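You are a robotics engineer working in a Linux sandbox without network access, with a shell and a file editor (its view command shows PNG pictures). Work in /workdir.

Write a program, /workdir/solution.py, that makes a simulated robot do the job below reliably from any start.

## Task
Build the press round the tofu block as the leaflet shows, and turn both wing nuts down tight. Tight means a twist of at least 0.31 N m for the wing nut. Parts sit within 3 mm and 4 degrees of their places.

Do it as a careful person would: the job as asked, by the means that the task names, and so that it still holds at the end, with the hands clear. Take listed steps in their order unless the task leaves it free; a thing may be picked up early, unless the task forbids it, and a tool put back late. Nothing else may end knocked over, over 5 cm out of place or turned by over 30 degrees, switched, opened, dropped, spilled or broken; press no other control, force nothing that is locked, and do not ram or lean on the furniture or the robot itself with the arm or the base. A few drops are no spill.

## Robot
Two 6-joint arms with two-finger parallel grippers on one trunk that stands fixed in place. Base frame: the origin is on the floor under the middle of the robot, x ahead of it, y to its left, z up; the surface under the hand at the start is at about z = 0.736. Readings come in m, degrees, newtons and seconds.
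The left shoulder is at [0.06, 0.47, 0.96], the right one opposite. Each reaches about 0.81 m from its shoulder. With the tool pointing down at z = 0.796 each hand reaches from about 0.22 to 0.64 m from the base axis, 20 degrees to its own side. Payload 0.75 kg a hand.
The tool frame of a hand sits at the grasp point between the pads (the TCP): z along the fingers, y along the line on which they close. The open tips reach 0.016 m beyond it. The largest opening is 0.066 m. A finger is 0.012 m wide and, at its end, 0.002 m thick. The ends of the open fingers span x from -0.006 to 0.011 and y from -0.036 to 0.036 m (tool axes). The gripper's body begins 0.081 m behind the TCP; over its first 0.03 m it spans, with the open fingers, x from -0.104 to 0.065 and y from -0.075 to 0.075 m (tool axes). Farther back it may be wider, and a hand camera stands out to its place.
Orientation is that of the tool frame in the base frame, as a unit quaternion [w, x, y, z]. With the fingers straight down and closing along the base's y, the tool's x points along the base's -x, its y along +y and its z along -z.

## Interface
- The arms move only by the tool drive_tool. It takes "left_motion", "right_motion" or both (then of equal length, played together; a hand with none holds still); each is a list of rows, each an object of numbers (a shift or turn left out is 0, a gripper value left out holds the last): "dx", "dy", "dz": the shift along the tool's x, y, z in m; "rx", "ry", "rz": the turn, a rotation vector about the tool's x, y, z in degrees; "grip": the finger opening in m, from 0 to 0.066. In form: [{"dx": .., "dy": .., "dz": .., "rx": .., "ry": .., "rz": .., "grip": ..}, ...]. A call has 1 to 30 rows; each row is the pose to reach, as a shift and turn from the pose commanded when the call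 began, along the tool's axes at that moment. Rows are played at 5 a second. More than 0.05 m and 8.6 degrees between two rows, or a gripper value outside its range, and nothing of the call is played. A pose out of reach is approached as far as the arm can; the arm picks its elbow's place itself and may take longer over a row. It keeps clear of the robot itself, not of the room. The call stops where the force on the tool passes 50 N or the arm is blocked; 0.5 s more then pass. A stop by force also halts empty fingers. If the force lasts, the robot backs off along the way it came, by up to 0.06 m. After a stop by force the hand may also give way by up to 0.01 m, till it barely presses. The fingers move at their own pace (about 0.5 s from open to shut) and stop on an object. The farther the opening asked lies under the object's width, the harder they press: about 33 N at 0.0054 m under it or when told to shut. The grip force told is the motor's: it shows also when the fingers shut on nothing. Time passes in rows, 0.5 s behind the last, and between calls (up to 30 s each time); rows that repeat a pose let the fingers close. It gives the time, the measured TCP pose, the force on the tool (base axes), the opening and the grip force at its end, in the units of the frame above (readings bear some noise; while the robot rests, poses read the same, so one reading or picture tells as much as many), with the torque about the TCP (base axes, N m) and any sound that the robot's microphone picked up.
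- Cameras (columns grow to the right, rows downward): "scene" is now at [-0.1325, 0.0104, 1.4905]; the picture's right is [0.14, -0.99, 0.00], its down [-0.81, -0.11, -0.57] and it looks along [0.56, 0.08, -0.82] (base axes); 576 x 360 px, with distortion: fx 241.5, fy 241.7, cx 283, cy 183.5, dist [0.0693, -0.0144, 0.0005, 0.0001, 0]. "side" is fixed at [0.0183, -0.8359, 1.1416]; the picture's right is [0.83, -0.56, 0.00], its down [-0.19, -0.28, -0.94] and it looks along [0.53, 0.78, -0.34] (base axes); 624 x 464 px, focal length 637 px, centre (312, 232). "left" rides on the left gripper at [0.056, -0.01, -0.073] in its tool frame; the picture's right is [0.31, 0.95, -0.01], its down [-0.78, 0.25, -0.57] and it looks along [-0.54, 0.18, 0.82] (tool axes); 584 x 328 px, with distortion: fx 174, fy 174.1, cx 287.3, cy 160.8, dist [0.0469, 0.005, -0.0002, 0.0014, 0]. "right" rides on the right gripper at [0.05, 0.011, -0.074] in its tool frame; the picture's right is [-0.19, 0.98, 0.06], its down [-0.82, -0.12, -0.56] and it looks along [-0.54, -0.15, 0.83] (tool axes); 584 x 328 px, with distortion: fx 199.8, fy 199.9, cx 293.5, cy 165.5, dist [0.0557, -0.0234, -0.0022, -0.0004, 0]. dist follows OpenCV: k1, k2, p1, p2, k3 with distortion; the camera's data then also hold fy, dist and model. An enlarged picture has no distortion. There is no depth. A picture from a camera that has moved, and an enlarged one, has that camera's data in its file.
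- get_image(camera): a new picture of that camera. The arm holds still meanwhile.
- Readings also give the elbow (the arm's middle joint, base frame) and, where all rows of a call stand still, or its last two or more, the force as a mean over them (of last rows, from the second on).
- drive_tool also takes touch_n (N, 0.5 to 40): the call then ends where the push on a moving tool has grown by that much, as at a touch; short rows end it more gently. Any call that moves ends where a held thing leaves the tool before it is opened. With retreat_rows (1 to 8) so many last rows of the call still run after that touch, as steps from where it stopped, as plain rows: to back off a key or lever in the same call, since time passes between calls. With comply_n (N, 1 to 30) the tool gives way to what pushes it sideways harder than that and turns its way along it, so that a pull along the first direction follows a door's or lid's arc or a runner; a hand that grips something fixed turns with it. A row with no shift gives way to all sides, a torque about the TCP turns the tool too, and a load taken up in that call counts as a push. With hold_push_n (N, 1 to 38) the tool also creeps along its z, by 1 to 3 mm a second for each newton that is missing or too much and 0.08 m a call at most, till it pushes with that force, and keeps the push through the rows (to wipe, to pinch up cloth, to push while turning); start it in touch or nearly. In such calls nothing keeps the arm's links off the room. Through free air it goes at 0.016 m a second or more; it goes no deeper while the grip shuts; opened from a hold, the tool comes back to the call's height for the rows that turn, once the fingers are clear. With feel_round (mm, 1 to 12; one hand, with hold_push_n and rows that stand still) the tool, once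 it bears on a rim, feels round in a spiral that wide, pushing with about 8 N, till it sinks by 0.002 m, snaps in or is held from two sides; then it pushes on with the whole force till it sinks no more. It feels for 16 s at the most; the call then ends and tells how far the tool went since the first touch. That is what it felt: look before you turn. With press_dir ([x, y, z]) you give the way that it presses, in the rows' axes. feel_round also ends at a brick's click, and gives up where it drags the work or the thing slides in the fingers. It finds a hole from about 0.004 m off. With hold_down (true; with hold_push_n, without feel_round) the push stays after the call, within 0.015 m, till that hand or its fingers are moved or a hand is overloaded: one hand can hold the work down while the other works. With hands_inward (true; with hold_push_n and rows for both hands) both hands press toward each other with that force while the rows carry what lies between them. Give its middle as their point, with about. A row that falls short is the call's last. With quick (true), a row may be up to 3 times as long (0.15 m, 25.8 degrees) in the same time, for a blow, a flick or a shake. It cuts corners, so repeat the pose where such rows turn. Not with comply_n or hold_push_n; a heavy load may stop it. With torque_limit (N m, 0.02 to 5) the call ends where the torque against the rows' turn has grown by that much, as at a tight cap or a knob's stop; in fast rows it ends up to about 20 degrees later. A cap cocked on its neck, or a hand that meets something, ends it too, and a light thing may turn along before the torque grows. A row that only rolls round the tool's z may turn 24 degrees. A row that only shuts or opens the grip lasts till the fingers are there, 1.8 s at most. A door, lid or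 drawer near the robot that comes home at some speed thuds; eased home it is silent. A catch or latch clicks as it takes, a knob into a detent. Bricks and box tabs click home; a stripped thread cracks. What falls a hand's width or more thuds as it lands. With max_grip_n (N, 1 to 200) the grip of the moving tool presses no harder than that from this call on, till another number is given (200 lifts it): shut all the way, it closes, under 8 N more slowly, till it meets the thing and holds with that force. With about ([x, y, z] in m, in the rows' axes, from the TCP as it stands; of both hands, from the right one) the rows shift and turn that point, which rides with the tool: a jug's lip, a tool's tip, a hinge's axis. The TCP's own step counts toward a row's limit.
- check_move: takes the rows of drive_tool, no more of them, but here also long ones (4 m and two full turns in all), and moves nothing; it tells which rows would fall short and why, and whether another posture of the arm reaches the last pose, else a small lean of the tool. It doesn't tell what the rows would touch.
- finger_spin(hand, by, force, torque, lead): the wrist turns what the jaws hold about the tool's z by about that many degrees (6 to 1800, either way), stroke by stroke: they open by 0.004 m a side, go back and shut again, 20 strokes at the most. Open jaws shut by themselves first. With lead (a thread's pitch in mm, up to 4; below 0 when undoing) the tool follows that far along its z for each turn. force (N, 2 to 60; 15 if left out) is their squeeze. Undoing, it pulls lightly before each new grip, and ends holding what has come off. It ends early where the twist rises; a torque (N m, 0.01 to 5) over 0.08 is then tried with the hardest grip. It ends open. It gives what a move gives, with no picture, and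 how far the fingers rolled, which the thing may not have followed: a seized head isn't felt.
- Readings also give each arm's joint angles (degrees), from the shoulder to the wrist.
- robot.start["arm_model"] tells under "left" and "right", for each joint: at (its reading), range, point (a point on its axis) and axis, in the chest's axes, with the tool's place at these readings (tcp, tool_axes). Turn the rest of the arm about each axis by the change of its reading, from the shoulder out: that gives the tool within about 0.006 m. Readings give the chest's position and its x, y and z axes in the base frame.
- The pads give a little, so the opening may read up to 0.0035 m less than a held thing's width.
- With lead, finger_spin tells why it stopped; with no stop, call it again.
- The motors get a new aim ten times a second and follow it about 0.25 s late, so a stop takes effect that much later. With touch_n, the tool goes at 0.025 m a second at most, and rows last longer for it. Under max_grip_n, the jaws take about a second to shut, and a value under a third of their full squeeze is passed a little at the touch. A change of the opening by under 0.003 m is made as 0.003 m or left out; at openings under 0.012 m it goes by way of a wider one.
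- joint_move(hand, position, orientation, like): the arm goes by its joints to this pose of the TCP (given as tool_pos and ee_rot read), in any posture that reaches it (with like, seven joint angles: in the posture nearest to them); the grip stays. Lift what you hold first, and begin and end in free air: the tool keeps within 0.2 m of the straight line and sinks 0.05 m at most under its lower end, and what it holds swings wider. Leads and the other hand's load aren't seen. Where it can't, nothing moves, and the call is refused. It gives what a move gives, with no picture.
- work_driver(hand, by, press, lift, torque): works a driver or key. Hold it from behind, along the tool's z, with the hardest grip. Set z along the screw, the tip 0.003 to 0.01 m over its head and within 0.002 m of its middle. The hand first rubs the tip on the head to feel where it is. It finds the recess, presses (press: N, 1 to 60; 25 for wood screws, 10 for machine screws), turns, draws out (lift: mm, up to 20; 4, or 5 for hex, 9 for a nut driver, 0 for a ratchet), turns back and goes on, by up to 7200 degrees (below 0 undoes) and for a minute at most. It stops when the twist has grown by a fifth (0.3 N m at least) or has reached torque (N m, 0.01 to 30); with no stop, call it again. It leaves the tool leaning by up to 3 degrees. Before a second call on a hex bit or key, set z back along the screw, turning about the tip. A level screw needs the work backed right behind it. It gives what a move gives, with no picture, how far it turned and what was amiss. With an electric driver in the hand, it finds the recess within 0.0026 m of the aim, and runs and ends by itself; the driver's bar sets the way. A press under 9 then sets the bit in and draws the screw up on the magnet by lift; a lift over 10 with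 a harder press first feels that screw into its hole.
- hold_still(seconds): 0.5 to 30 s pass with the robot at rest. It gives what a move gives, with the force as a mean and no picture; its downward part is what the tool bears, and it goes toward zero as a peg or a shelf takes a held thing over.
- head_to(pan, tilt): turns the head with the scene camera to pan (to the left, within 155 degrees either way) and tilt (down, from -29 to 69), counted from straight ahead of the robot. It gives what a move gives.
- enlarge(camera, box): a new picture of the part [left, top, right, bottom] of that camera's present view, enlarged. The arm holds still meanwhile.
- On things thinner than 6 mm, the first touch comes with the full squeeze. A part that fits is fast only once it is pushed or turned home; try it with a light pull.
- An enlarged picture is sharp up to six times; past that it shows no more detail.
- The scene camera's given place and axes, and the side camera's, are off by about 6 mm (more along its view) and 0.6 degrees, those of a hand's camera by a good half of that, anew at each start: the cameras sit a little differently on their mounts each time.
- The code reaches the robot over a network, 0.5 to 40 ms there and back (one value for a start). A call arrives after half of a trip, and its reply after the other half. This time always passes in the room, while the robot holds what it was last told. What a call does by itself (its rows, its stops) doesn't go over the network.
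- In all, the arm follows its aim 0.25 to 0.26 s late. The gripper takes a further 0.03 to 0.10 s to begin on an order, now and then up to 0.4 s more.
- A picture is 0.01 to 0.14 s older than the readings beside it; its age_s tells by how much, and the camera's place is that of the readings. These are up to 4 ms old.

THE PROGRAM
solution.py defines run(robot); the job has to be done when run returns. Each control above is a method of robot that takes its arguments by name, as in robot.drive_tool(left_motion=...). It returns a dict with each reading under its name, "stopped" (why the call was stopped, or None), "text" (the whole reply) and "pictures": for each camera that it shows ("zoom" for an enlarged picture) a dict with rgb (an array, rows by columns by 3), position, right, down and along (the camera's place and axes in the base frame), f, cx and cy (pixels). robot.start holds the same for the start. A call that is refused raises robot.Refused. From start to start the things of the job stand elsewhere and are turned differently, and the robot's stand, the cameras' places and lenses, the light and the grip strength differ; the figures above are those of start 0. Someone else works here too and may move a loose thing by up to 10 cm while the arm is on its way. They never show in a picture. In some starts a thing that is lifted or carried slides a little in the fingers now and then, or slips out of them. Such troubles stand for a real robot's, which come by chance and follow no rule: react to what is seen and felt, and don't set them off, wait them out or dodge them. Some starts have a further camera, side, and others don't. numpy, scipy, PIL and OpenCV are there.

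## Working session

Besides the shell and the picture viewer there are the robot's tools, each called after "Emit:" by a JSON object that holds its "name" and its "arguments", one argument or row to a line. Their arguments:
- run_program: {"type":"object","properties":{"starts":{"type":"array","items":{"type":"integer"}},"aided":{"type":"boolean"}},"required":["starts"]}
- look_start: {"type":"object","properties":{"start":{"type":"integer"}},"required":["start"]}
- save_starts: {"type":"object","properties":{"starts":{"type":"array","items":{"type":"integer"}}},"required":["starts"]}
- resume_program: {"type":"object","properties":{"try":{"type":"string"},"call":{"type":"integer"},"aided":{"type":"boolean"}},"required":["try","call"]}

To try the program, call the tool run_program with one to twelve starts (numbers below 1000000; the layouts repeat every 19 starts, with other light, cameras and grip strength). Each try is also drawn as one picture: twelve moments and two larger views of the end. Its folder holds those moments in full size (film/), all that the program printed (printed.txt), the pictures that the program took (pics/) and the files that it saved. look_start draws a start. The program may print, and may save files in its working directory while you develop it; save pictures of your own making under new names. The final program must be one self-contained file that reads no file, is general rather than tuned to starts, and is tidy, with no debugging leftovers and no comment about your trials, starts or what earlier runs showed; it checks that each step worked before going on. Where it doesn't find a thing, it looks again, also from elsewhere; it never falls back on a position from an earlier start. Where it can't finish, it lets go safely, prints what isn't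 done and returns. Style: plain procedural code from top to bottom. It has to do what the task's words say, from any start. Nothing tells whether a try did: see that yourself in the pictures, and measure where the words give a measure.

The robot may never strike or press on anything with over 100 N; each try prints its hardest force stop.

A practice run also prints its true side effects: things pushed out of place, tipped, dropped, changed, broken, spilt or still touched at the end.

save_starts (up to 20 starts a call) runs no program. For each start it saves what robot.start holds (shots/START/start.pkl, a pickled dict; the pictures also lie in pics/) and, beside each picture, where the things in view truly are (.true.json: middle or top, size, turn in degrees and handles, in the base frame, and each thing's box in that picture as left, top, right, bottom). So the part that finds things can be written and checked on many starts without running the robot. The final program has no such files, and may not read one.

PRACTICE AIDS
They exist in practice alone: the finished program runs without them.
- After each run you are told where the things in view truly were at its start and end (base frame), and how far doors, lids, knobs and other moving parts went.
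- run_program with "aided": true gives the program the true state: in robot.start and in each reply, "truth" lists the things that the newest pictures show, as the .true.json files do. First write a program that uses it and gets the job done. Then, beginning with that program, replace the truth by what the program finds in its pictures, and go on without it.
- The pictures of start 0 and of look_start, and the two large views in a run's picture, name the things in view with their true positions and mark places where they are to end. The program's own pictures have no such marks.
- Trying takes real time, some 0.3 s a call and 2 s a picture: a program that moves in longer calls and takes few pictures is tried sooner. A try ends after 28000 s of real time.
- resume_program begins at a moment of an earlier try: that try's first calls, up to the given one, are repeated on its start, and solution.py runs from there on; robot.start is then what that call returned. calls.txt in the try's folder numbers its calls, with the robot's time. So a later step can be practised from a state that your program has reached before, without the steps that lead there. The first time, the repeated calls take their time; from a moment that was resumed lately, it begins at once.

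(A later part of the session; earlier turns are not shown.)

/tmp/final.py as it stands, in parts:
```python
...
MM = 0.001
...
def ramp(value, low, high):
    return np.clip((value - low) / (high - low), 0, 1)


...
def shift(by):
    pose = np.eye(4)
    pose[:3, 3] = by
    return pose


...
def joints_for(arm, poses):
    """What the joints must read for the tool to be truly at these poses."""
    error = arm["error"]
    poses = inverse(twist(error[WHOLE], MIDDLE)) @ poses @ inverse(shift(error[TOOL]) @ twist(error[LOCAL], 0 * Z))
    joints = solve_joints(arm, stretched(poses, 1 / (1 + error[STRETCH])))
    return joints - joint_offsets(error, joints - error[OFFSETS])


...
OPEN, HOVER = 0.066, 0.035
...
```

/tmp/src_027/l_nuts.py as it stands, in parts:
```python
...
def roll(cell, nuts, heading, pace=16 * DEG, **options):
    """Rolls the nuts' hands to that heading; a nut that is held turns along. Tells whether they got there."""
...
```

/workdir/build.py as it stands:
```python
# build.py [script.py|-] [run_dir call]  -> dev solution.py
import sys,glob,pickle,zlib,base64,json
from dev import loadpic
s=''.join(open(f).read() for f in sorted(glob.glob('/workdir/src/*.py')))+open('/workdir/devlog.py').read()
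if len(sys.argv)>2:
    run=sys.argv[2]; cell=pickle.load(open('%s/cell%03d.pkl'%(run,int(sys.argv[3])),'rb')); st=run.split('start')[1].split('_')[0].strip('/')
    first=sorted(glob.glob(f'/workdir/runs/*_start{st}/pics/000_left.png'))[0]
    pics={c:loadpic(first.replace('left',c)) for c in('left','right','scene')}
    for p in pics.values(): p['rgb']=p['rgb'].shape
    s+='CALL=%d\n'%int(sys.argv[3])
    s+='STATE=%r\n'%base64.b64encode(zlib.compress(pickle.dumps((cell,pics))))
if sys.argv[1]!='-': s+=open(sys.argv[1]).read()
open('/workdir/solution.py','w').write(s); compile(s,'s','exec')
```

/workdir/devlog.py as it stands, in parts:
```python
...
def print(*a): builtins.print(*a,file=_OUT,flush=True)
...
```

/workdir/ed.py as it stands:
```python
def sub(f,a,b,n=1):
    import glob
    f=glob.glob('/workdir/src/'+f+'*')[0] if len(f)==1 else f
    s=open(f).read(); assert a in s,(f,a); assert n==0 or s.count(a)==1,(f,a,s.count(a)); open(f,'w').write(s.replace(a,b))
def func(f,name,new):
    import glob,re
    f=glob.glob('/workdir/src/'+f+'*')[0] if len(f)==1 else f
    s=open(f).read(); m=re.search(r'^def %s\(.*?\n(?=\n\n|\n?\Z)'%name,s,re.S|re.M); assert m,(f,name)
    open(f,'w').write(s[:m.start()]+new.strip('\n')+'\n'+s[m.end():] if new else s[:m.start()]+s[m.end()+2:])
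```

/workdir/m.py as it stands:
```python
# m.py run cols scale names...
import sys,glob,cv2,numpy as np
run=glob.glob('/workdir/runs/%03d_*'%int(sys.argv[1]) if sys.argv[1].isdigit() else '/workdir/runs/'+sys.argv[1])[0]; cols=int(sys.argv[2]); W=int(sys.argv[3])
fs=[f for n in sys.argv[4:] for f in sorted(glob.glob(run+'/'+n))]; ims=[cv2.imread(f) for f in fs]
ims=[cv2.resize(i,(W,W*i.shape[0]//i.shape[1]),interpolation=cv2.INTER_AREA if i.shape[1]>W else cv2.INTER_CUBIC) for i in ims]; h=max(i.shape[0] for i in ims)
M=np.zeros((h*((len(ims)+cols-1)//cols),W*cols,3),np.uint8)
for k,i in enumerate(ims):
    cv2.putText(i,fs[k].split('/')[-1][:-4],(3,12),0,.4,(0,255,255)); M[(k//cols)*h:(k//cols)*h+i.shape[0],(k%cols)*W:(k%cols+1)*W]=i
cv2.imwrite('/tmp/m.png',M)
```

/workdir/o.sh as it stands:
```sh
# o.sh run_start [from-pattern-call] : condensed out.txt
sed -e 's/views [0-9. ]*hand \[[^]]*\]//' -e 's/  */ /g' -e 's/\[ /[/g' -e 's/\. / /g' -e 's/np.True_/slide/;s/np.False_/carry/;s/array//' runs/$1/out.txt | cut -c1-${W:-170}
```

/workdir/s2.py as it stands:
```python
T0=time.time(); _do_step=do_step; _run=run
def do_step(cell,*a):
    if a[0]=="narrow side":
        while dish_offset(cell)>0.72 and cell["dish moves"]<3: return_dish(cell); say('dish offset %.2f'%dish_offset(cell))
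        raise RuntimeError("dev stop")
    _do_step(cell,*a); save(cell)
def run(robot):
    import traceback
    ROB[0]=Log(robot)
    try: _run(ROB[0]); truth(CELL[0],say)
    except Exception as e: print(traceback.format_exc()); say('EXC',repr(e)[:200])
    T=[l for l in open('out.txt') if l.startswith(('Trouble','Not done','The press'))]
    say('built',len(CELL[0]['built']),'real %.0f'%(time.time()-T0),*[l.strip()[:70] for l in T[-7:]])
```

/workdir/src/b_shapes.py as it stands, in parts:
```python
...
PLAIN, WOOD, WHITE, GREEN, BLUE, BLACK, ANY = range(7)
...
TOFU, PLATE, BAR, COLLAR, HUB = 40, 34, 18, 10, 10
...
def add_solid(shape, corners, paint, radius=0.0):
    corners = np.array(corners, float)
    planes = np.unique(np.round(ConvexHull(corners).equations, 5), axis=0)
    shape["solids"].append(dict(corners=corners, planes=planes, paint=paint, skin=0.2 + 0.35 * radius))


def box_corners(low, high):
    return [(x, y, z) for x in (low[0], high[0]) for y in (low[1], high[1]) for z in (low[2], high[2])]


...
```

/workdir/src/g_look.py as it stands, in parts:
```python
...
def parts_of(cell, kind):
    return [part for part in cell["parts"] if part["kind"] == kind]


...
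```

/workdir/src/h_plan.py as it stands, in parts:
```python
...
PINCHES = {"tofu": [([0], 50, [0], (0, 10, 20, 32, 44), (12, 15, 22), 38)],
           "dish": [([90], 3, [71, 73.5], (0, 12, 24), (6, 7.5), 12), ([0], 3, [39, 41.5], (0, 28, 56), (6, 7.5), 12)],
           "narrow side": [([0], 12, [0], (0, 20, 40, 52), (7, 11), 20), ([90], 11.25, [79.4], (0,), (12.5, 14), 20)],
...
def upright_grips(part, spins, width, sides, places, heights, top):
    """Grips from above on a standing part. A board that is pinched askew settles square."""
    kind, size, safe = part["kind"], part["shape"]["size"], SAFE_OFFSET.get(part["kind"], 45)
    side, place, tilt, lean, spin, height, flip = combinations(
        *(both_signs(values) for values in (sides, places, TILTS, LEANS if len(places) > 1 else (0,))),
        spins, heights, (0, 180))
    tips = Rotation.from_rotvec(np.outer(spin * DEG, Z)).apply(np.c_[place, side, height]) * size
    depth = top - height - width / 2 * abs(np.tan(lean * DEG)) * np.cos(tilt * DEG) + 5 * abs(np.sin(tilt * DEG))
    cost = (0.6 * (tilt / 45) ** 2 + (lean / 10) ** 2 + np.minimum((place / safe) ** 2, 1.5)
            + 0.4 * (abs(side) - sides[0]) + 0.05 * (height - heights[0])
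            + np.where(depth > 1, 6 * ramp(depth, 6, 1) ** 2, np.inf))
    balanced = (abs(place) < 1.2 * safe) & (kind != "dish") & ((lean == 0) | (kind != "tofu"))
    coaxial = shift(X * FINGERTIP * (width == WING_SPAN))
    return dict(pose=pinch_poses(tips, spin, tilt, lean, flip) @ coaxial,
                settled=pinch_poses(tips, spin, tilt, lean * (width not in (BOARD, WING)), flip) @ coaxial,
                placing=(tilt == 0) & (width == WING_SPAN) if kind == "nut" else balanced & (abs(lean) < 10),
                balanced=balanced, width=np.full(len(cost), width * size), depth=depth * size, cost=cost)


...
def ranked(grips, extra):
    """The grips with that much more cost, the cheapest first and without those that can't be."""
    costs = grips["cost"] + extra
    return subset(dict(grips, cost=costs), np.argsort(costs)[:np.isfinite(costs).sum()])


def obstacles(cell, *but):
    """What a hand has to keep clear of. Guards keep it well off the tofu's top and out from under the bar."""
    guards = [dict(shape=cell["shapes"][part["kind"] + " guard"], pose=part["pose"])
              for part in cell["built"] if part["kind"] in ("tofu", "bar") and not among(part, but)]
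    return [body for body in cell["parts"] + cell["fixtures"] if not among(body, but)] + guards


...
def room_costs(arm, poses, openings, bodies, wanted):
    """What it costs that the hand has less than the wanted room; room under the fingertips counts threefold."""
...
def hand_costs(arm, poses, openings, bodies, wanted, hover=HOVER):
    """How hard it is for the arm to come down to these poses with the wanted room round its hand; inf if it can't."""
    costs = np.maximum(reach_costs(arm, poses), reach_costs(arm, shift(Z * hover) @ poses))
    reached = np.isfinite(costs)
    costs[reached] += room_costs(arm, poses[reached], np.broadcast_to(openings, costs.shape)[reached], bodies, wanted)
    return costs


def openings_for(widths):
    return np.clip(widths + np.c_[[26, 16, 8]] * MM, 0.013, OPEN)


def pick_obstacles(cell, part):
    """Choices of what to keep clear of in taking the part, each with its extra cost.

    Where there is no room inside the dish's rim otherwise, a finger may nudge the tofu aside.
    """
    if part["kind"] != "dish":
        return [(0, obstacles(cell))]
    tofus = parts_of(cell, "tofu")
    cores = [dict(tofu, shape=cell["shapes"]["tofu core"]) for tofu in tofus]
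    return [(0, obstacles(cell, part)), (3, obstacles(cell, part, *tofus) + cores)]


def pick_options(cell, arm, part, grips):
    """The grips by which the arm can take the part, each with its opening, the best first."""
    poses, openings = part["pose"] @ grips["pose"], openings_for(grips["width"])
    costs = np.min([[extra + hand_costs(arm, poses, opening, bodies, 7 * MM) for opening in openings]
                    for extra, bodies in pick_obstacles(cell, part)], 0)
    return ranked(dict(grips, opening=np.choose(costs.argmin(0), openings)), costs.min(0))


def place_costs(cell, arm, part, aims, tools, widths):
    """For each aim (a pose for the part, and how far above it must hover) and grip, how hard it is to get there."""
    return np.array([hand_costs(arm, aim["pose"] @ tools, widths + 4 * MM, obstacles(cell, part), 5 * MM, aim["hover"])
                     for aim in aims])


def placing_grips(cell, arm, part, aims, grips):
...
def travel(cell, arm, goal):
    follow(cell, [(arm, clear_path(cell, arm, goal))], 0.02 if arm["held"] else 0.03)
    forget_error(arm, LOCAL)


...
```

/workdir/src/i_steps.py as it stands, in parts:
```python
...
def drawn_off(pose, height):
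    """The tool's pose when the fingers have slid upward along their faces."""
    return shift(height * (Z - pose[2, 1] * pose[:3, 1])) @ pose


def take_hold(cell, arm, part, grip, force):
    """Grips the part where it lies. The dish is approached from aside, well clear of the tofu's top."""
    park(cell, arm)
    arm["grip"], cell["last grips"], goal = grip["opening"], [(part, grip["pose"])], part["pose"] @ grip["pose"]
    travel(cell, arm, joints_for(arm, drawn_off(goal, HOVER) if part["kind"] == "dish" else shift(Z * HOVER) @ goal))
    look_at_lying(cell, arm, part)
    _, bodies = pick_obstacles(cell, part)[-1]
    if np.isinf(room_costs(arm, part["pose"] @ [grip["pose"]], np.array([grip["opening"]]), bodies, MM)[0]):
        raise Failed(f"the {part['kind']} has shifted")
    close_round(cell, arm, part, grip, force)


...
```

```bash
cd /workdir && W=150 ./o.sh 049_start67 | sed -n '15,75p'; ls runs/049_start67 runs/049_start67/film | tr '\n' ' '
```

```text
 INSPECT
PLAN dish 10.3 right at [-28 41 7.] tilt 24 lean -22 w3 o13 (slide, ([-114.4, -31.2, 0 , 0 , 0 , -45 ]))
 [61] look dish m 0.77/123 moved [1 -1.3 0 0 0 -0.3]
 [61] look dish m 0.78/123 moved [1 -1.4 0 0 0 -0.3]
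 [61] look dish m 0.44/88 moved [-1.5 0.5 0 0 0 2.2]
 [61] look dish m 0.42/112 moved [0.5 -5.4 0 0 0 -5.2]
 centre [-1.1 1.4 -1 -0.1 0.4 0.1] 1.9
 centre [1.4 0.4 -0.3 -0.4 -0.5 0.1] 1.6
 centre [-0.6 0 -0.4 -0.6 0.3 0.1] 0.7
 sink 3.0 [-0.5 -0.3 1 -0.5 0.3 -0.3]
 sink -0.1 [0.4 -0 0.3 -0.3 -0.1 -0.3]
 sink -2.3 [0.5 -0 0.3 -0.3 -0 -0.2]
 sink -4.5 [0.5 -0 0.2 -0.2 0.1 -0.1]
 centre [0.5 -0 0.2 -0.2 0.1 -0.1] 0.5
 pick miss [-0.5 0 -0.2 0.2 -0.1 0.1] opening 0.3 of 2.97
Trouble: the fingers missed the dish.
 opened 12.6
 review tofu 0.95 [1.6 -0 1.2] dish 0.75 [0.1 1.3 2.2]
 INSPECT
PLAN dish 11.5 right at [-28 41 6.] tilt 12 lean -22 w3 o13 (slide, ([-145.3, -28.6, 0 , 0 , 0 , 0 ]))
 [85] look dish m 0.83/95 moved [1.9 1.2 0 0 0 -0.9]
 [85] look dish m 0.84/95 moved [2 1.2 0 0 0 -0.9]
 [85] look dish m 0.79/51 moved [1.8 0.2 0 0 0 0.2]
 [85] look dish m 0.41/116 moved [1.7 -0.1 0 0 0 -7.8]
 centre [0.9 -0.1 1.5 0 -0.1 0.1] 0.9
 sink 8.7 [-0 0.3 7 0.5 0.2 -0.1]
 sink 6.0 [-1.6 -0.4 2.2 0.1 0.7 -0.1]
 sink 1.1 [-1.9 -0.8 -2.1 -0.1 0.9 0.1]
 sink -3.2 [-2.1 -0.8 -2.2 -0.2 0.9 0.1]
 sink -5.4 [-2.2 -1.2 -2.2 -0.2 1 -0 ]
 centre [-2.2 -1.2 -2.2 -0.2 1 -0 ] 2.7
 centre [-1.5 0.1 -1.9 0.2 0.7 -0.1] 1.7
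 centre [-1.4 0.1 -1.9 0.2 0.7 0 ] 1.6
 centre [-1.4 0.1 -1.9 0.2 0.7 0 ] 1.6
 centre [-1.4 0.1 -1.9 0.2 0.7 0 ] 1.6
 centre [-1.4 0.1 -1.9 0.2 0.7 0 ] 1.6
 centre [-1.4 0.1 -1.9 0.2 0.7 0 ] 1.6
 centre [-1.4 0.1 -1.9 0.2 0.7 0 ] 1.6
 pick miss [1.4 -0.1 1.9 -0.2 -0.7 -0 ] opening 0.0 of 2.97
Trouble: the fingers missed the dish.
 opened 12.9
 review tofu 0.97 [2.2 0.1 0.8] dish 0.77 [0.3 -0.9 1.2]
 INSPECT
PLAN dish 11.5 right at [-28 41 7.] tilt 24 lean -22 w3 o13 (slide, ([-117.2, -33 , 0 , 0 , 0 , -60 ]))
 [115] look dish m 0.76/124 moved [0.8 -0.8 0 0 0 -1.1]
 [115] look dish m 0.77/124 moved [0.8 -0.9 0 0 0 -1.3]
 [115] look dish m 0.40/92 moved [-1 -0.7 0 0 0 1.3]
 [115] look dish m 0.41/111 moved [0.7 -7 0 0 0 -7 ]
 centre [-0.1 -0.7 -2.2 -0.2 -0.1 -0.4] 0.8
 sink 1.3 [-0.7 0.3 2.6 -0.1 -0.1 -0 ]
 sink -0.9 [-0.7 0.1 -0.1 -0.1 0.1 0 ]
 sink -3.1 [0.6 0.3 0.4 -0.1 -0.4 0.1]
 centre [0.6 0.3 0.4 -0.1 -0.4 0.1] 0.7
 pick miss [-0.6 -0.3 -0.4 0.1 0.4 -0.1] opening 0.0 of 2.97
Trouble: the fingers missed the dish.
 opened 12.9
 review dish 0.76 [-0.6 2.3 -0.6]
 INSPECT
PLAN dish 10.8 right at [-55 41 6.] tilt 12 lean -22 w3 o13 (slide, ([-118.6, -55.6, 0 , 0 , 0 , -30 ]))
 [136] look dish m 0.78/130 moved [1.4 -3.5 0 0 0 1.1]
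 [136] look dish m 0.79/130 moved [1.5 -3.7 0 0 0 1.1]
runs/049_start67: calls.txt cell035.pkl cell053.pkl film film.png log.pkl look038_0.jpg look038_1.jpg look043_0.jpg look043_1.jpg look052_0.jpg look052_1.jpg look061_0.jpg look061_1.jpg look085_0.jpg look085_1.jpg look115_0.jpg look115_1.jpg look136_0.jpg look136_1.jpg look159_0.jpg look159_1.jpg look183_0.jpg look183_1.jpg out.txt pics printed.txt solution.py  runs/049_start67/film: 00_0s.png 01_42s.png 02_66s.png 03_84s.png 04_98s.png 05_123s.png 06_162s.png 07_200s.png 08_235s.png 09_295s.png 10_383s.png 11_410s.png 
```

```bash
cd /workdir && export PYTHONPATH=$PYTHONPATH:/workdir && python lr.py runs/049_start67 60 76 | cut -c1-170; cat lr.py | head -20
```

```text
from dev import *
import sys
np.set_printoptions(suppress=True,precision=1,linewidth=200)
L=loadlog('runs/'+sys.argv[1]); a,b=map(int,sys.argv[2:4]); st=int(sys.argv[4]) if len(sys.argv)>4 else 1
for name,kw,r in L:
    if a<=r['n']<=b and 'left_tool_pos' in r and (r['n']%st==0 or r['stopped']):
        print(r['n'],name[:5],*['| %d %s F%s T%.2f w%.1f g%.0f'%(len(kw.get(s+'_motion',[])),np.array(r[s+'_tool_pos'])*1e3,np.array(r[s+'_contact_force']).round(),r[s+'_ft_torque'][2],r[s+'_width']*1e3,r[s+'_gripper_force']) for s in('left','right')],'STOP' if r['stopped'] else '')Traceback (most recent call last):
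  File "/workdir/lr.py", line 4, in <module>
    L=loadlog('runs/'+sys.argv[1]); a,b=map(int,sys.argv[2:4]); st=int(sys.argv[4]) if len(sys.argv)>4 else 1
  File "/workdir/dev.py", line 5, in loadlog
    with open(f'{run}/log.pkl','rb') as f:
         ~~~~^^^^^^^^^^^^^^^^^^^^^^^
FileNotFoundError: [Errno 2] No such file or directory: 'runs/runs/049_start67/log.pkl'
```

```bash
cd /workdir && export PYTHONPATH=$PYTHONPATH:/workdir && python lr.py 049_start67 60 76 | sed 's/|[^|]*|/|/' | cut -c1-170; cat > solution.py <<'E'
import numpy as np, cv2
def run(robot):
    def shot(k):
        r=robot.get_image(camera='right'); p=r['pictures']['right']
        from scipy.spatial.transform import Rotation as R
        s=LAST[0]; q=s['right_ee_rot']; M=R.from_quat(np.roll(q,-1)).as_matrix(); tip=np.array(s['right_tool_pos'])+M@[0.0027,0,0.016]
        for cam,half in (('right',60),('scene',48),('side',52)):
            try:
                p=robot.get_image(camera=cam)['pictures'][cam]
            except Exception as e: continue
            d=tip-np.array(p['position']); z=d@p['along']; u=p['cx']+p['f']*(d@p['right'])/z; v=p['cy']+p['f']*(d@p['down'])/z
            h,w=p['rgb'].shape[:2]
            im=robot.enlarge(camera=cam,box=[int(u-half),int(v-half*h/w),int(u+half),int(v+half*h/w)])['pictures']['zoom']['rgb']
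            cv2.imwrite('x%d_%s.png'%(k,cam),im[...,::-1])
    LAST=[robot.start]
    shot(0)
    for k,g in enumerate((0.008,0.0)):
        LAST[0]=robot.drive_tool(right_motion=[dict(grip=g)]*4,max_grip_n=20); print(LAST[0]['right_width'],LAST[0]['right_tool_pos']); shot(k+1)
E
```

```text
62 drive | 10 [ 625.  -104.8  773.5] F[-9. -5.  2.] T0.01 w12.9 g0 
63 drive | 6 [ 625.7 -106.3  774.7] F[-2.  0. -2.] T0.00 w12.9 g0 
64 drive | 3 [ 628.3 -107.2  775.4] F[-1. -0. -1.] T0.04 w12.9 g0 
65 drive | 3 [ 626.3 -107.7  775.3] F[-6. -3.  1.] T0.02 w12.9 g0 
66 drive | 7 [ 627.2 -107.6  767. ] F[-3. -2.  2.] T-0.02 w12.9 g0 
67 drive | 5 [ 626.4 -107.9  762.8] F[-4. -2.  3.] T-0.01 w12.9 g0 
68 drive | 5 [ 627.3 -107.6  762.1] F[-6. -3.  3.] T0.00 w12.9 g1 
69 drive | 5 [ 627.4 -107.6  762.1] F[-5. -2.  3.] T-0.02 w12.9 g0 
70 drive | 6 [ 627.3 -107.6  762. ] F[-8. -3.  5.] T-0.02 w13.3 g1 
71 drive | 4 [ 626.5 -108.3  757.3] F[0. 1. 4.] T0.01 w0.3 g1 
72 drive | 1 [ 626.3 -108.3  757.2] F[-2.  0.  2.] T0.00 w0.0 g0 
73 drive | 4 [ 628.4 -109.6  759.3] F[ 1. -1.  2.] T-0.02 w12.6 g0 
74 drive | 11 [ 617.9 -110.2  789.5] F[10.  4. -3.] T0.08 w12.9 g0 
75 drive | 30 [ 262.9 -620.3 1019.2] F[ 4. -2.  1.] T0.07 w12.9 g0 
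76 drive | 1 [ 261.8 -619.9 1018.5] F[ 2. -1.  1.] T0.08 w12.9 g0 
```

Emit:
{"name": "resume_program", "arguments": {
  "try": "049_start67",
  "call": 70
}}

```text
start 67: the program ran to its end; ended at 173 s after 23 calls; force stops 0; side effects: the hand isn't clear of tp tofu; picture: runs/050_start67/film.png
truly, at the start (base frame, m): press base middle [0.472, -0.052, 0.817], turned -98.0 degrees; tofu block middle [0.671, -0.08, 0.768], turned 94.0 degrees; narrow side board middle [0.422, 0.201, 0.753], turned -109.0 degrees; narrow side board middle [0.48, 0.222, 0.753], turned -90.0 degrees; wide end board middle [0.471, -0.232, 0.764], turned 9.0 degrees; wide end board middle [0.466, -0.267, 0.764], turned 2.0 degrees; wide side board middle [0.557, 0.189, 0.764], turned -62.0 degrees; wide side board middle [0.635, 0.194, 0.764], turned -90.0 degrees; narrow end board middle [0.562, -0.327, 0.753], turned -8.0 degrees; narrow end board middle [0.435, -0.393, 0.753], turned 15.0 degrees; pressing plate middle [0.684, -0.242, 0.761], turned -84.0 degrees; cross bar middle [0.696, 0.25, 0.752], turned -82.0 degrees; press collar middle [0.578, 0.349, 0.748], turned -81.0 degrees; press collar middle [0.549, 0.432, 0.748], turned -125.0 degrees; wing nut middle [0.577, -0.407, 0.753], turned -70.0 degrees; wing nut middle [0.677, -0.363, 0.753], turned -103.0 degrees
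truly, at the end (base frame, m): press base middle [0.348, -0.029, 0.817], turned -89.0 degrees; tofu block middle [0.672, -0.08, 0.768], turned 94.0 degrees; narrow side board middle [0.422, 0.201, 0.753], turned -109.0 degrees; narrow side board middle [0.48, 0.222, 0.753], turned -90.0 degrees; wide end board middle [0.471, -0.232, 0.764], turned 9.0 degrees; wide end board middle [0.466, -0.267, 0.764], turned 2.0 degrees; wide side board middle [0.557, 0.189, 0.764], turned -62.0 degrees; wide side board middle [0.635, 0.194, 0.764], turned -90.0 degrees; narrow end board middle [0.562, -0.327, 0.753], turned -8.0 degrees; narrow end board middle [0.435, -0.393, 0.753], turned 15.0 degrees; pressing plate middle [0.684, -0.242, 0.761], turned -84.0 degrees; cross bar middle [0.696, 0.25, 0.752], turned -82.0 degrees; press collar middle [0.578, 0.349, 0.748], turned -81.0 degrees; press collar middle [0.549, 0.432, 0.748], turned -125.0 degrees; wing nut middle [0.577, -0.407, 0.753], turned -70.0 degrees; wing nut middle [0.677, -0.363, 0.753], turned -103.0 degrees
0.0082 [0.6267, -0.1084, 0.7585]
0.0 [0.626, -0.1088, 0.7571]
```

```bash
cd /workdir && export PYTHONPATH=$PYTHONPATH:/workdir && ls runs/050_start67/ | tr '\n' ' '; python m.py 050_start67 3 440 x0_right.png x1_right.png x2_right.png x0_scene.png x1_scene.png x2_scene.png $(cd runs/050_start67; ls x*_side.png 2>/dev/null)
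```

```text
calls.txt film film.png pics printed.txt solution.py x0_right.png x0_scene.png x0_side.png x1_right.png x1_scene.png x1_side.png x2_right.png x2_scene.png x2_side.png 
```

View /tmp/m.png

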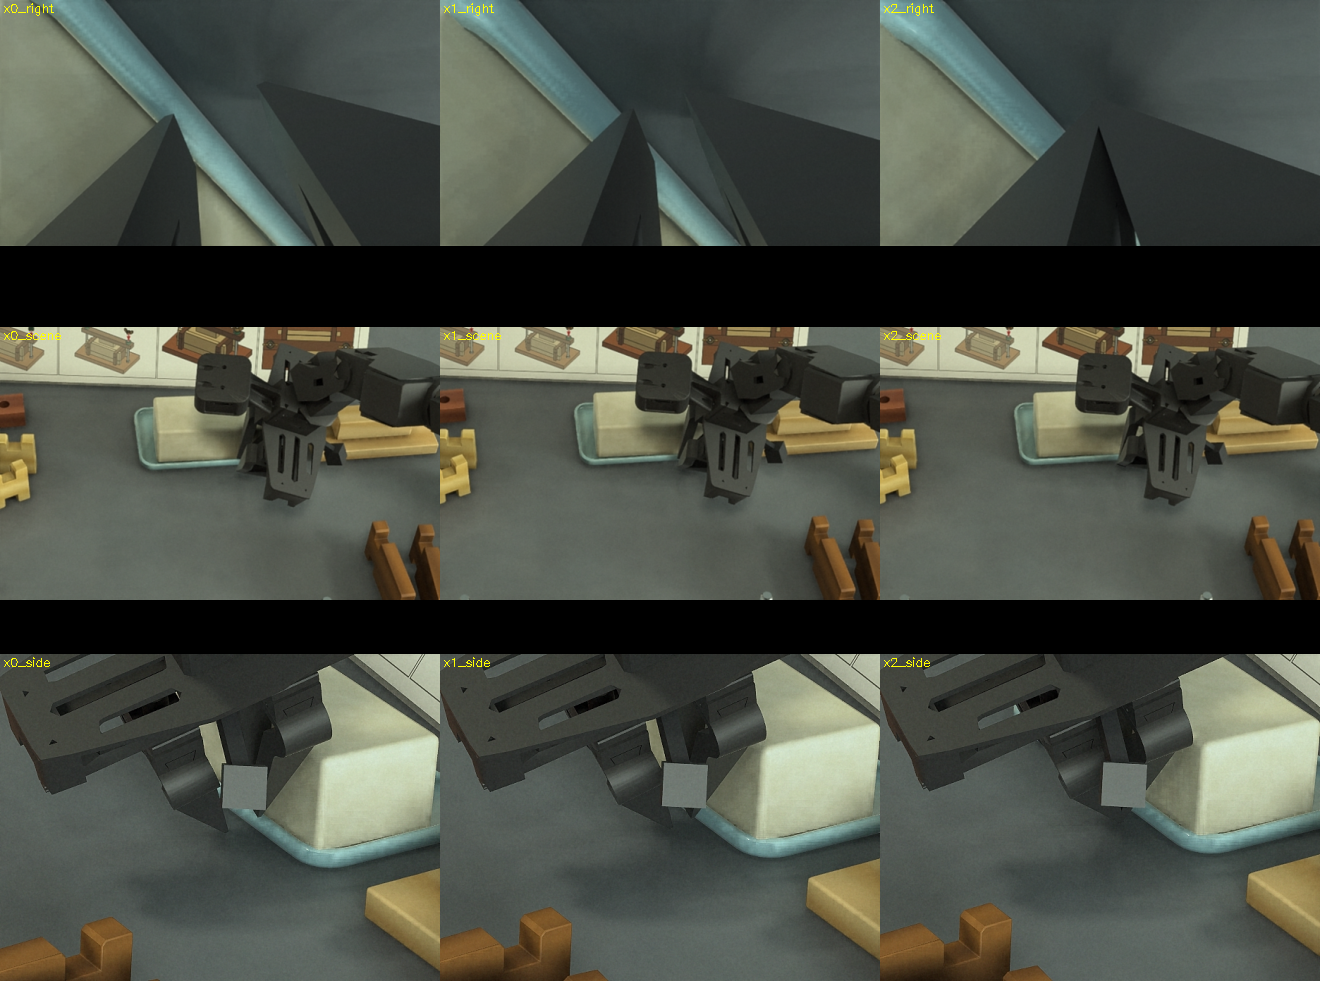

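```bash
cd /workdir && export PYTHONPATH=$PYTHONPATH:/workdir && python m.py 050_start67 2 680 x2_side.png x0_right.png ../049_start67/look061_1.jpg ../049_start124/look061_1.jpg; sed -n '/^def tofu_shape/,/^def /p' src/b_shapes.py; grep -n "tofu" src/b_shapes.py; sed -n '/^def add_line/,/^def /p' src/b_shapes.py
```

```text
def tofu_shape(wide):
    shape = new_shape()
    add_block(shape, 114, wide, 0, TOFU, 2.5, WHITE)
    return shape


def part_shapes(size):
7:PALE = ("tofu", "narrow side", "wide side", "plate", "nut")
142:def tofu_shape(wide):
149:    kinds = ("base", "plate", "bar", "collar", "nut", "tofu core", "tofu guard", "bar guard")
151:    shapes["tofu"] = tofu_shape(50)
161:    add_solid(shapes["tofu core"], box_corners((-54, -22, 0), (54, 22, TOFU)), ANY)
162:    add_solid(shapes["tofu guard"], box_corners((-57, -26, TOFU - 8), (57, 26, TOFU + 1.5)), ANY)
def add_line(shape, a, b, face1, face2, radius, paint, trust=1.0):
    """A straight edge between two faces, rounded with that radius."""
    a, b, face1, face2 = (np.array(v, float) for v in (a, b, face1, face2))
    size = length(b - a)
    along = (b - a) / size
    gap = min(radius + 0.7, size / 2)
    steps = np.linspace(gap, size - gap, max(1, int(size - 2 * gap)))
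    core = a + steps[:, None] * along - radius * (face1 + face2) / max(1 + face1 @ face2, 0.2)
    shape["lines"].append((core, along, face1, face2, radius, paint, trust))


def add_solid(shape, corners, paint, radius=0.0):
```

View /tmp/m.png

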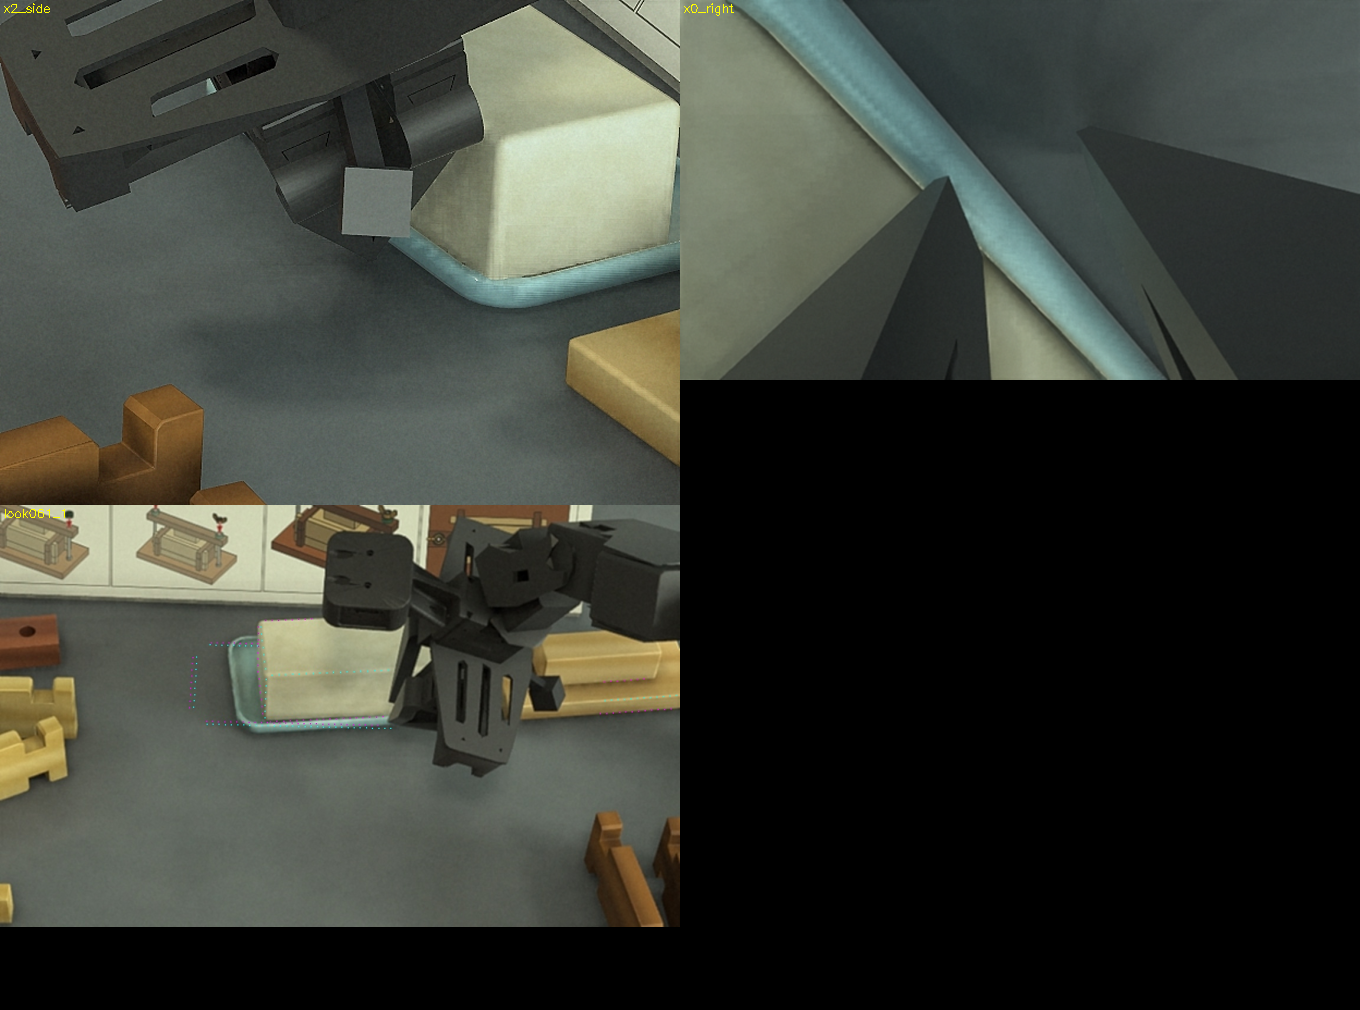

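```bash
cd /workdir && sed -i 's/for k,g in enumerate((0.008,0.0)):/for k,g in enumerate((0.028,0.0)):/' solution.py && grep -n "enumerate" solution.py
```

```text
17:    for k,g in enumerate((0.028,0.0)):
```

Emit:
{"name": "resume_program", "arguments": {
  "try": "049_start67",
  "call": 70
}}

```text
start 67: the program ran to its end; ended at 174 s after 23 calls; force stops 0; side effects: the hand isn't clear of tp tofu; picture: runs/051_start67/film.png
truly, at the start (base frame, m): press base middle [0.472, -0.052, 0.817], turned -98.0 degrees; tofu block middle [0.671, -0.08, 0.768], turned 94.0 degrees; narrow side board middle [0.422, 0.201, 0.753], turned -109.0 degrees; narrow side board middle [0.48, 0.222, 0.753], turned -90.0 degrees; wide end board middle [0.471, -0.232, 0.764], turned 9.0 degrees; wide end board middle [0.466, -0.267, 0.764], turned 2.0 degrees; wide side board middle [0.557, 0.189, 0.764], turned -62.0 degrees; wide side board middle [0.635, 0.194, 0.764], turned -90.0 degrees; narrow end board middle [0.562, -0.327, 0.753], turned -8.0 degrees; narrow end board middle [0.435, -0.393, 0.753], turned 15.0 degrees; pressing plate middle [0.684, -0.242, 0.761], turned -84.0 degrees; cross bar middle [0.696, 0.25, 0.752], turned -82.0 degrees; press collar middle [0.578, 0.349, 0.748], turned -81.0 degrees; press collar middle [0.549, 0.432, 0.748], turned -125.0 degrees; wing nut middle [0.577, -0.407, 0.753], turned -70.0 degrees; wing nut middle [0.677, -0.363, 0.753], turned -103.0 degrees
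truly, at the end (base frame, m): press base middle [0.348, -0.029, 0.817], turned -89.0 degrees; tofu block middle [0.675, -0.08, 0.768], turned 96.0 degrees; narrow side board middle [0.422, 0.201, 0.753], turned -109.0 degrees; narrow side board middle [0.48, 0.222, 0.753], turned -90.0 degrees; wide end board middle [0.471, -0.232, 0.764], turned 9.0 degrees; wide end board middle [0.466, -0.267, 0.764], turned 2.0 degrees; wide side board middle [0.557, 0.189, 0.764], turned -62.0 degrees; wide side board middle [0.635, 0.194, 0.764], turned -90.0 degrees; narrow end board middle [0.562, -0.327, 0.753], turned -8.0 degrees; narrow end board middle [0.435, -0.393, 0.753], turned 15.0 degrees; pressing plate middle [0.684, -0.242, 0.761], turned -84.0 degrees; cross bar middle [0.696, 0.25, 0.752], turned -82.0 degrees; press collar middle [0.578, 0.349, 0.748], turned -81.0 degrees; press collar middle [0.549, 0.432, 0.748], turned -125.0 degrees; wing nut middle [0.577, -0.407, 0.753], turned -70.0 degrees; wing nut middle [0.677, -0.363, 0.753], turned -103.0 degrees
0.0279 [0.6273, -0.1074, 0.7619]
0.0 [0.6264, -0.1081, 0.7612]
```

```bash
cd /workdir && export PYTHONPATH=$PYTHONPATH:/workdir && python m.py 051_start67 3 440 x0_right.png x1_right.png x2_right.png x0_side.png x1_side.png x2_side.png
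```

```text
(no output)
```

View /tmp/m.png

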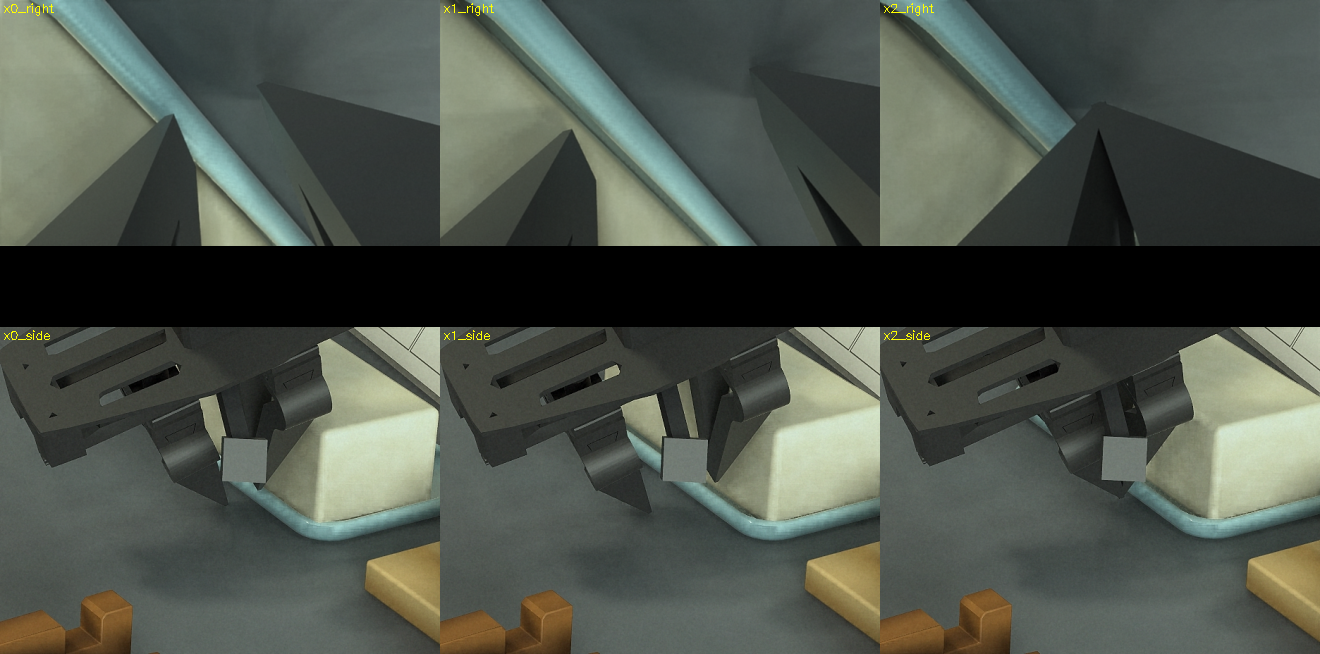

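```bash
cd /workdir && export PYTHONPATH=$PYTHONPATH:/workdir && cat > /tmp/e.py <<'E'
from ed import *
sub('h','''[([90], 3, [71, 73.5], (0, 12, 24), (6, 7.5), 12), ([0], 3, [39, 41.5], (0, 28, 56), (6, 7.5), 12)]''','''[([90], 3, [70.5], (0, 12, 24), (6, 7.5), 12), ([0], 3, [37.5], (0, 28, 56), (6, 7.5), 12)]''')
sub('h','''            + 0.4 * (abs(side) - sides[0]) + 0.05 * (height - heights[0])
            + np.where(depth > 1, 6 * ramp(depth, 6, 1) ** 2, np.inf))''','''            + 0.05 * (height - heights[0]) + np.where(depth > 1, 6 * ramp(depth, 6, 1) ** 2, np.inf))''')
sub('b','(-54, -22, 0), (54, 22, TOFU)','(-52, -16, 0), (52, 16, TOFU)')
sub('i','''    travel(cell, arm, joints_for(arm, drawn_off(goal, HOVER) if part["kind"] == "dish" else shift(Z * HOVER) @ goal))
''','''    travel(cell, arm, joints_for(arm, drawn_off(goal, 0.05) if part["kind"] == "dish" else shift(Z * HOVER) @ goal))
''')
E
python /tmp/e.py && python build.py s2.py && timeout 500 python mc.py 1 10 | cut -c1-200
```

```text
[683. -88.] yaw 94 in dish [-8.  2.]: dish 8.1 right at [-68.  23.   6.] tilt -0 lean -48 to [ 611. -119.] (5s) | back 0.9 right at [-68.  12.   6.] tilt -0 lean -42 to [686. -80.] (2s)
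[ 713. -103.] yaw 97 in dish [ -6. -16.]: dish 8.7 right at [-28.  38.   8.] tilt 24 lean -22 to [518. -63.] (5s) | back 1.2 right at [-71.  12.   6.] tilt -0 lean -34 to [697. -98.] (6s)
[693. -86.] yaw 112 in dish [0. 0.]: dish 7.0 right at [-68.  23.   6.] tilt -0 lean -34 to [ 555. -125.] (3s) | back 1.5 right at [-68.  23.   6.] tilt -0 lean -34 to [683. -86.] (4s)
[ 707. -114.] yaw 83 in dish [-14.  -7.]: dish 6.4 right at [-28.  38.   8.] tilt 34 lean -15 to [ 518. -115.] (3s) | back 2.3 right at [-71.  24.   6.] tilt 8 lean -24 to [ 692. -100.] (7s)
[ 654. -102.] yaw 79 in dish [-5. -5.]: dish 5.9 right at [-68.  23.   6.] tilt -0 lean -24 to [ 553. -118.] (4s) | back 0.6 right at [-68.  12.   6.] tilt -0 lean -24 to [650. -95.] (4s)
[662. -55.] yaw 81 in dish [10. -3.]: dish 3.2 right at [-71.  12.   6.] tilt -0 lean -34 to [ 523. -107.] (4s) | back 1.0 right at [-71.  12.   6.] tilt -0 lean -34 to [657. -63.] (6s)
[ 646. -100.] yaw 78 in dish [ 1. -1.]: dish 5.9 right at [-68.  23.   6.] tilt -0 lean -24 to [ 553. -125.] (5s) | back 0.6 right at [-68.  12.   6.] tilt -0 lean -24 to [ 644. -100.] (4s)
[658. -69.] yaw 64 in dish [ 3. -7.]: dish 3.2 right at [-71.  24.   6.] tilt -0 lean -34 to [ 548. -100.] (4s) | back 1.0 right at [-71.  12.   6.] tilt -0 lean -34 to [641. -69.] (4s)
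[667. -36.] yaw 94 in dish [-0. -2.]: dish 6.5 right at [-68.  23.   6.] tilt -0 lean -42 to [ 578. -125.] (3s) | back 1.2 right at [-68.  12.   6.] tilt -0 lean -42 to [665. -36.] (3s)
[693. -75.] yaw 85 in dish [13.  4.]: dish 3.4 right at [-71.  24.   6.] tilt -0 lean -34 to [529. -88.] (3s) | back 1.3 right at [-71.  24.   6.] tilt -0 lean -34 to [696. -87.] (5s)
```

```bash
cd /workdir && export PYTHONPATH=$PYTHONPATH:/workdir && cat > /tmp/e.py <<'E'
from ed import *
func('h','pick_obstacles','''def pick_obstacles(cell, part):
    return obstacles(cell, part, *parts_of(cell, "tofu")) if part["kind"] == "dish" else obstacles(cell)
''')
func('h','pick_options','''def pick_options(cell, arm, part, grips):
    """The grips by which the arm can take the part, each with its opening, the best first.

    Where there is no room inside the dish's rim otherwise, a finger that comes in aslant may nudge the tofu aside.
    """
    poses, openings = part["pose"] @ grips["pose"], openings_for(grips["width"])
    costs = np.array([hand_costs(arm, poses, opening, pick_obstacles(cell, part), 7 * MM) for opening in openings])
    if part["kind"] == "dish":
        aside = poses.copy()
        aside[:, :2, 3] -= 0.028 * poses[:, 2:3, 1] * poses[:, :2, 1]
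        costs = np.maximum(costs, np.min([[extra + hand_costs(arm, tools, opening, parts_of(cell, "tofu"), 7 * MM)
                                           for opening in openings] for extra, tools in ((0, poses), (3, aside))], 0))
    return ranked(dict(grips, opening=np.choose(costs.argmin(0), openings)), costs.min(0))
''')
sub('i','''    _, bodies = pick_obstacles(cell, part)[-1]
    if np.isinf(room_costs(arm, part["pose"] @ [grip["pose"]], np.array([grip["opening"]]), bodies, MM)[0]):
''','''    if np.isinf(room_costs(arm, part["pose"] @ [grip["pose"]], np.r_[grip["opening"]], pick_obstacles(cell, part), MM)):
''')
sub('b','''    add_solid(shapes["tofu core"], box_corners((-52, -16, 0), (52, 16, TOFU)), ANY)\n''','')
sub('b','"tofu core", ','')
E
python /tmp/e.py && python build.py s2.py && timeout 550 python mc.py 1 24 | cut -c1-130
```

```text
[683. -88.] yaw 94 in dish [-8.  2.]: dish 11.3 right at [-27.  36.   7.] tilt 24 lean -22 to [587. -71.] (4s) | back 1.4 right at
[ 713. -103.] yaw 97 in dish [ -6. -16.]: dish 8.7 right at [-28.  38.   8.] tilt 24 lean -22 to [518. -63.] (4s) | back 1.2 right
[693. -86.] yaw 112 in dish [0. 0.]: dish 13.0 right at [-68.  23.   7.] tilt 18 lean -33 to [ 605. -100.] (4s) | back 1.3 right a
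[ 707. -114.] yaw 83 in dish [-14.  -7.]: dish 6.4 right at [-28.  38.   8.] tilt 34 lean -15 to [ 518. -115.] (3s) | back 2.3 rig
[ 654. -102.] yaw 79 in dish [-5. -5.]: dish 7.8 right at [ 0. 36.  7.] tilt 24 lean -22 to [ 605. -118.] (4s) | back 0.5 right at
[662. -55.] yaw 81 in dish [10. -3.]: dish 3.2 right at [-71.  12.   6.] tilt -0 lean -34 to [ 523. -107.] (3s) | back 1.0 right a
[ 646. -100.] yaw 78 in dish [ 1. -1.]: dish 7.2 right at [-68.  23.   7.] tilt 10 lean -48 to [ 603. -125.] (4s) | back 0.4 right
[658. -69.] yaw 64 in dish [ 3. -7.]: dish 3.2 right at [-71.  24.   6.] tilt -0 lean -34 to [ 548. -100.] (3s) | back 1.0 right a
[667. -36.] yaw 94 in dish [-0. -2.]: dish 10.0 right at [-27.  36.   7.] tilt 24 lean -22 to [578. -74.] (5s) | back 1.3 right at
[693. -75.] yaw 85 in dish [13.  4.]: dish 3.4 right at [-71.  24.   6.] tilt -0 lean -34 to [529. -88.] (3s) | back 1.3 right at 
[658. -88.] yaw 90 in dish [ 1. -1.]: dish 10.1 right at [-27.  36.   6.] tilt 12 lean -15 to [ 529. -126.] (6s) | back 0.8 right 
[656. -44.] yaw 78 in dish [ 3. -0.]: dish 3.6 right at [-71.  24.   6.] tilt 8 lean -34 to [ 554. -103.] (3s) | back 1.0 right at
[658. -51.] yaw 89 in dish [ 4. -3.]: dish 7.5 right at [-68.  23.   7.] tilt 10 lean -48 to [ 600. -126.] (3s) | back 0.8 right a
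[665. -46.] yaw 79 in dish [ 3. -7.]: dish 3.2 right at [-71.  24.   6.] tilt -0 lean -34 to [ 523. -102.] (3s) | back 1.2 right a
[648. -61.] yaw 65 in dish [2. 2.]: dish 9.6 right at [-68.  23.   7.] tilt 16 lean -23 to [581. -77.] (5s) | back 1.0 right at [-
[ 646. -102.] yaw 84 in dish [ 1. -4.]: dish 2.9 right at [-71.  24.   6.] tilt -0 lean -24 to [526. -74.] (4s) | back 0.6 right a
[669. -81.] yaw 103 in dish [-5.  5.]: dish 11.9 right at [-27.  36.   6.] tilt 12 lean -22 to [561. -95.] (4s) | back 1.0 right a
[650. -60.] yaw 92 in dish [-2.  3.]: dish 5.2 right at [-71.  24.   6.] tilt 8 lean -34 to [ 558. -100.] (3s) | back 0.8 right at
[661.  13.] yaw 75 in dish [ 4. -4.]: dish 9.0 right at [-68.  23.   7.] tilt 18 lean -33 to [550. -52.] (5s) | back 1.2 left at [
[722. -86.] yaw 113 in dish [-3. -0.]: dish 23.2 right at [ 0. 38.  8.] tilt 0 lean -42 to [556. -97.] (3s) | back 2.6 right at [-
[657. -30.] yaw 95 in dish [-2.  2.]: dish 10.5 left at [68. 23.  7.] tilt -18 lean -33 to [ 532. -123.] (5s) | back 1.7 right at 
[652. -42.] yaw 73 in dish [0. 8.]: dish 5.1 right at [-71.  24.   6.] tilt 8 lean -34 to [537. -78.] (3s) | back 1.6 right at [-7
[669. -81.] yaw 118 in dish [-4. -6.]: dish 6.8 right at [-68.  23.   6.] tilt -0 lean -34 to [ 549. -154.] (3s) | back 1.1 right 
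[649. -46.] yaw 84 in dish [1. 3.]: dish 3.8 right at [-71.  24.   6.] tilt 8 lean -34 to [532. -77.] (3s) | back 0.9 right at [-7
```

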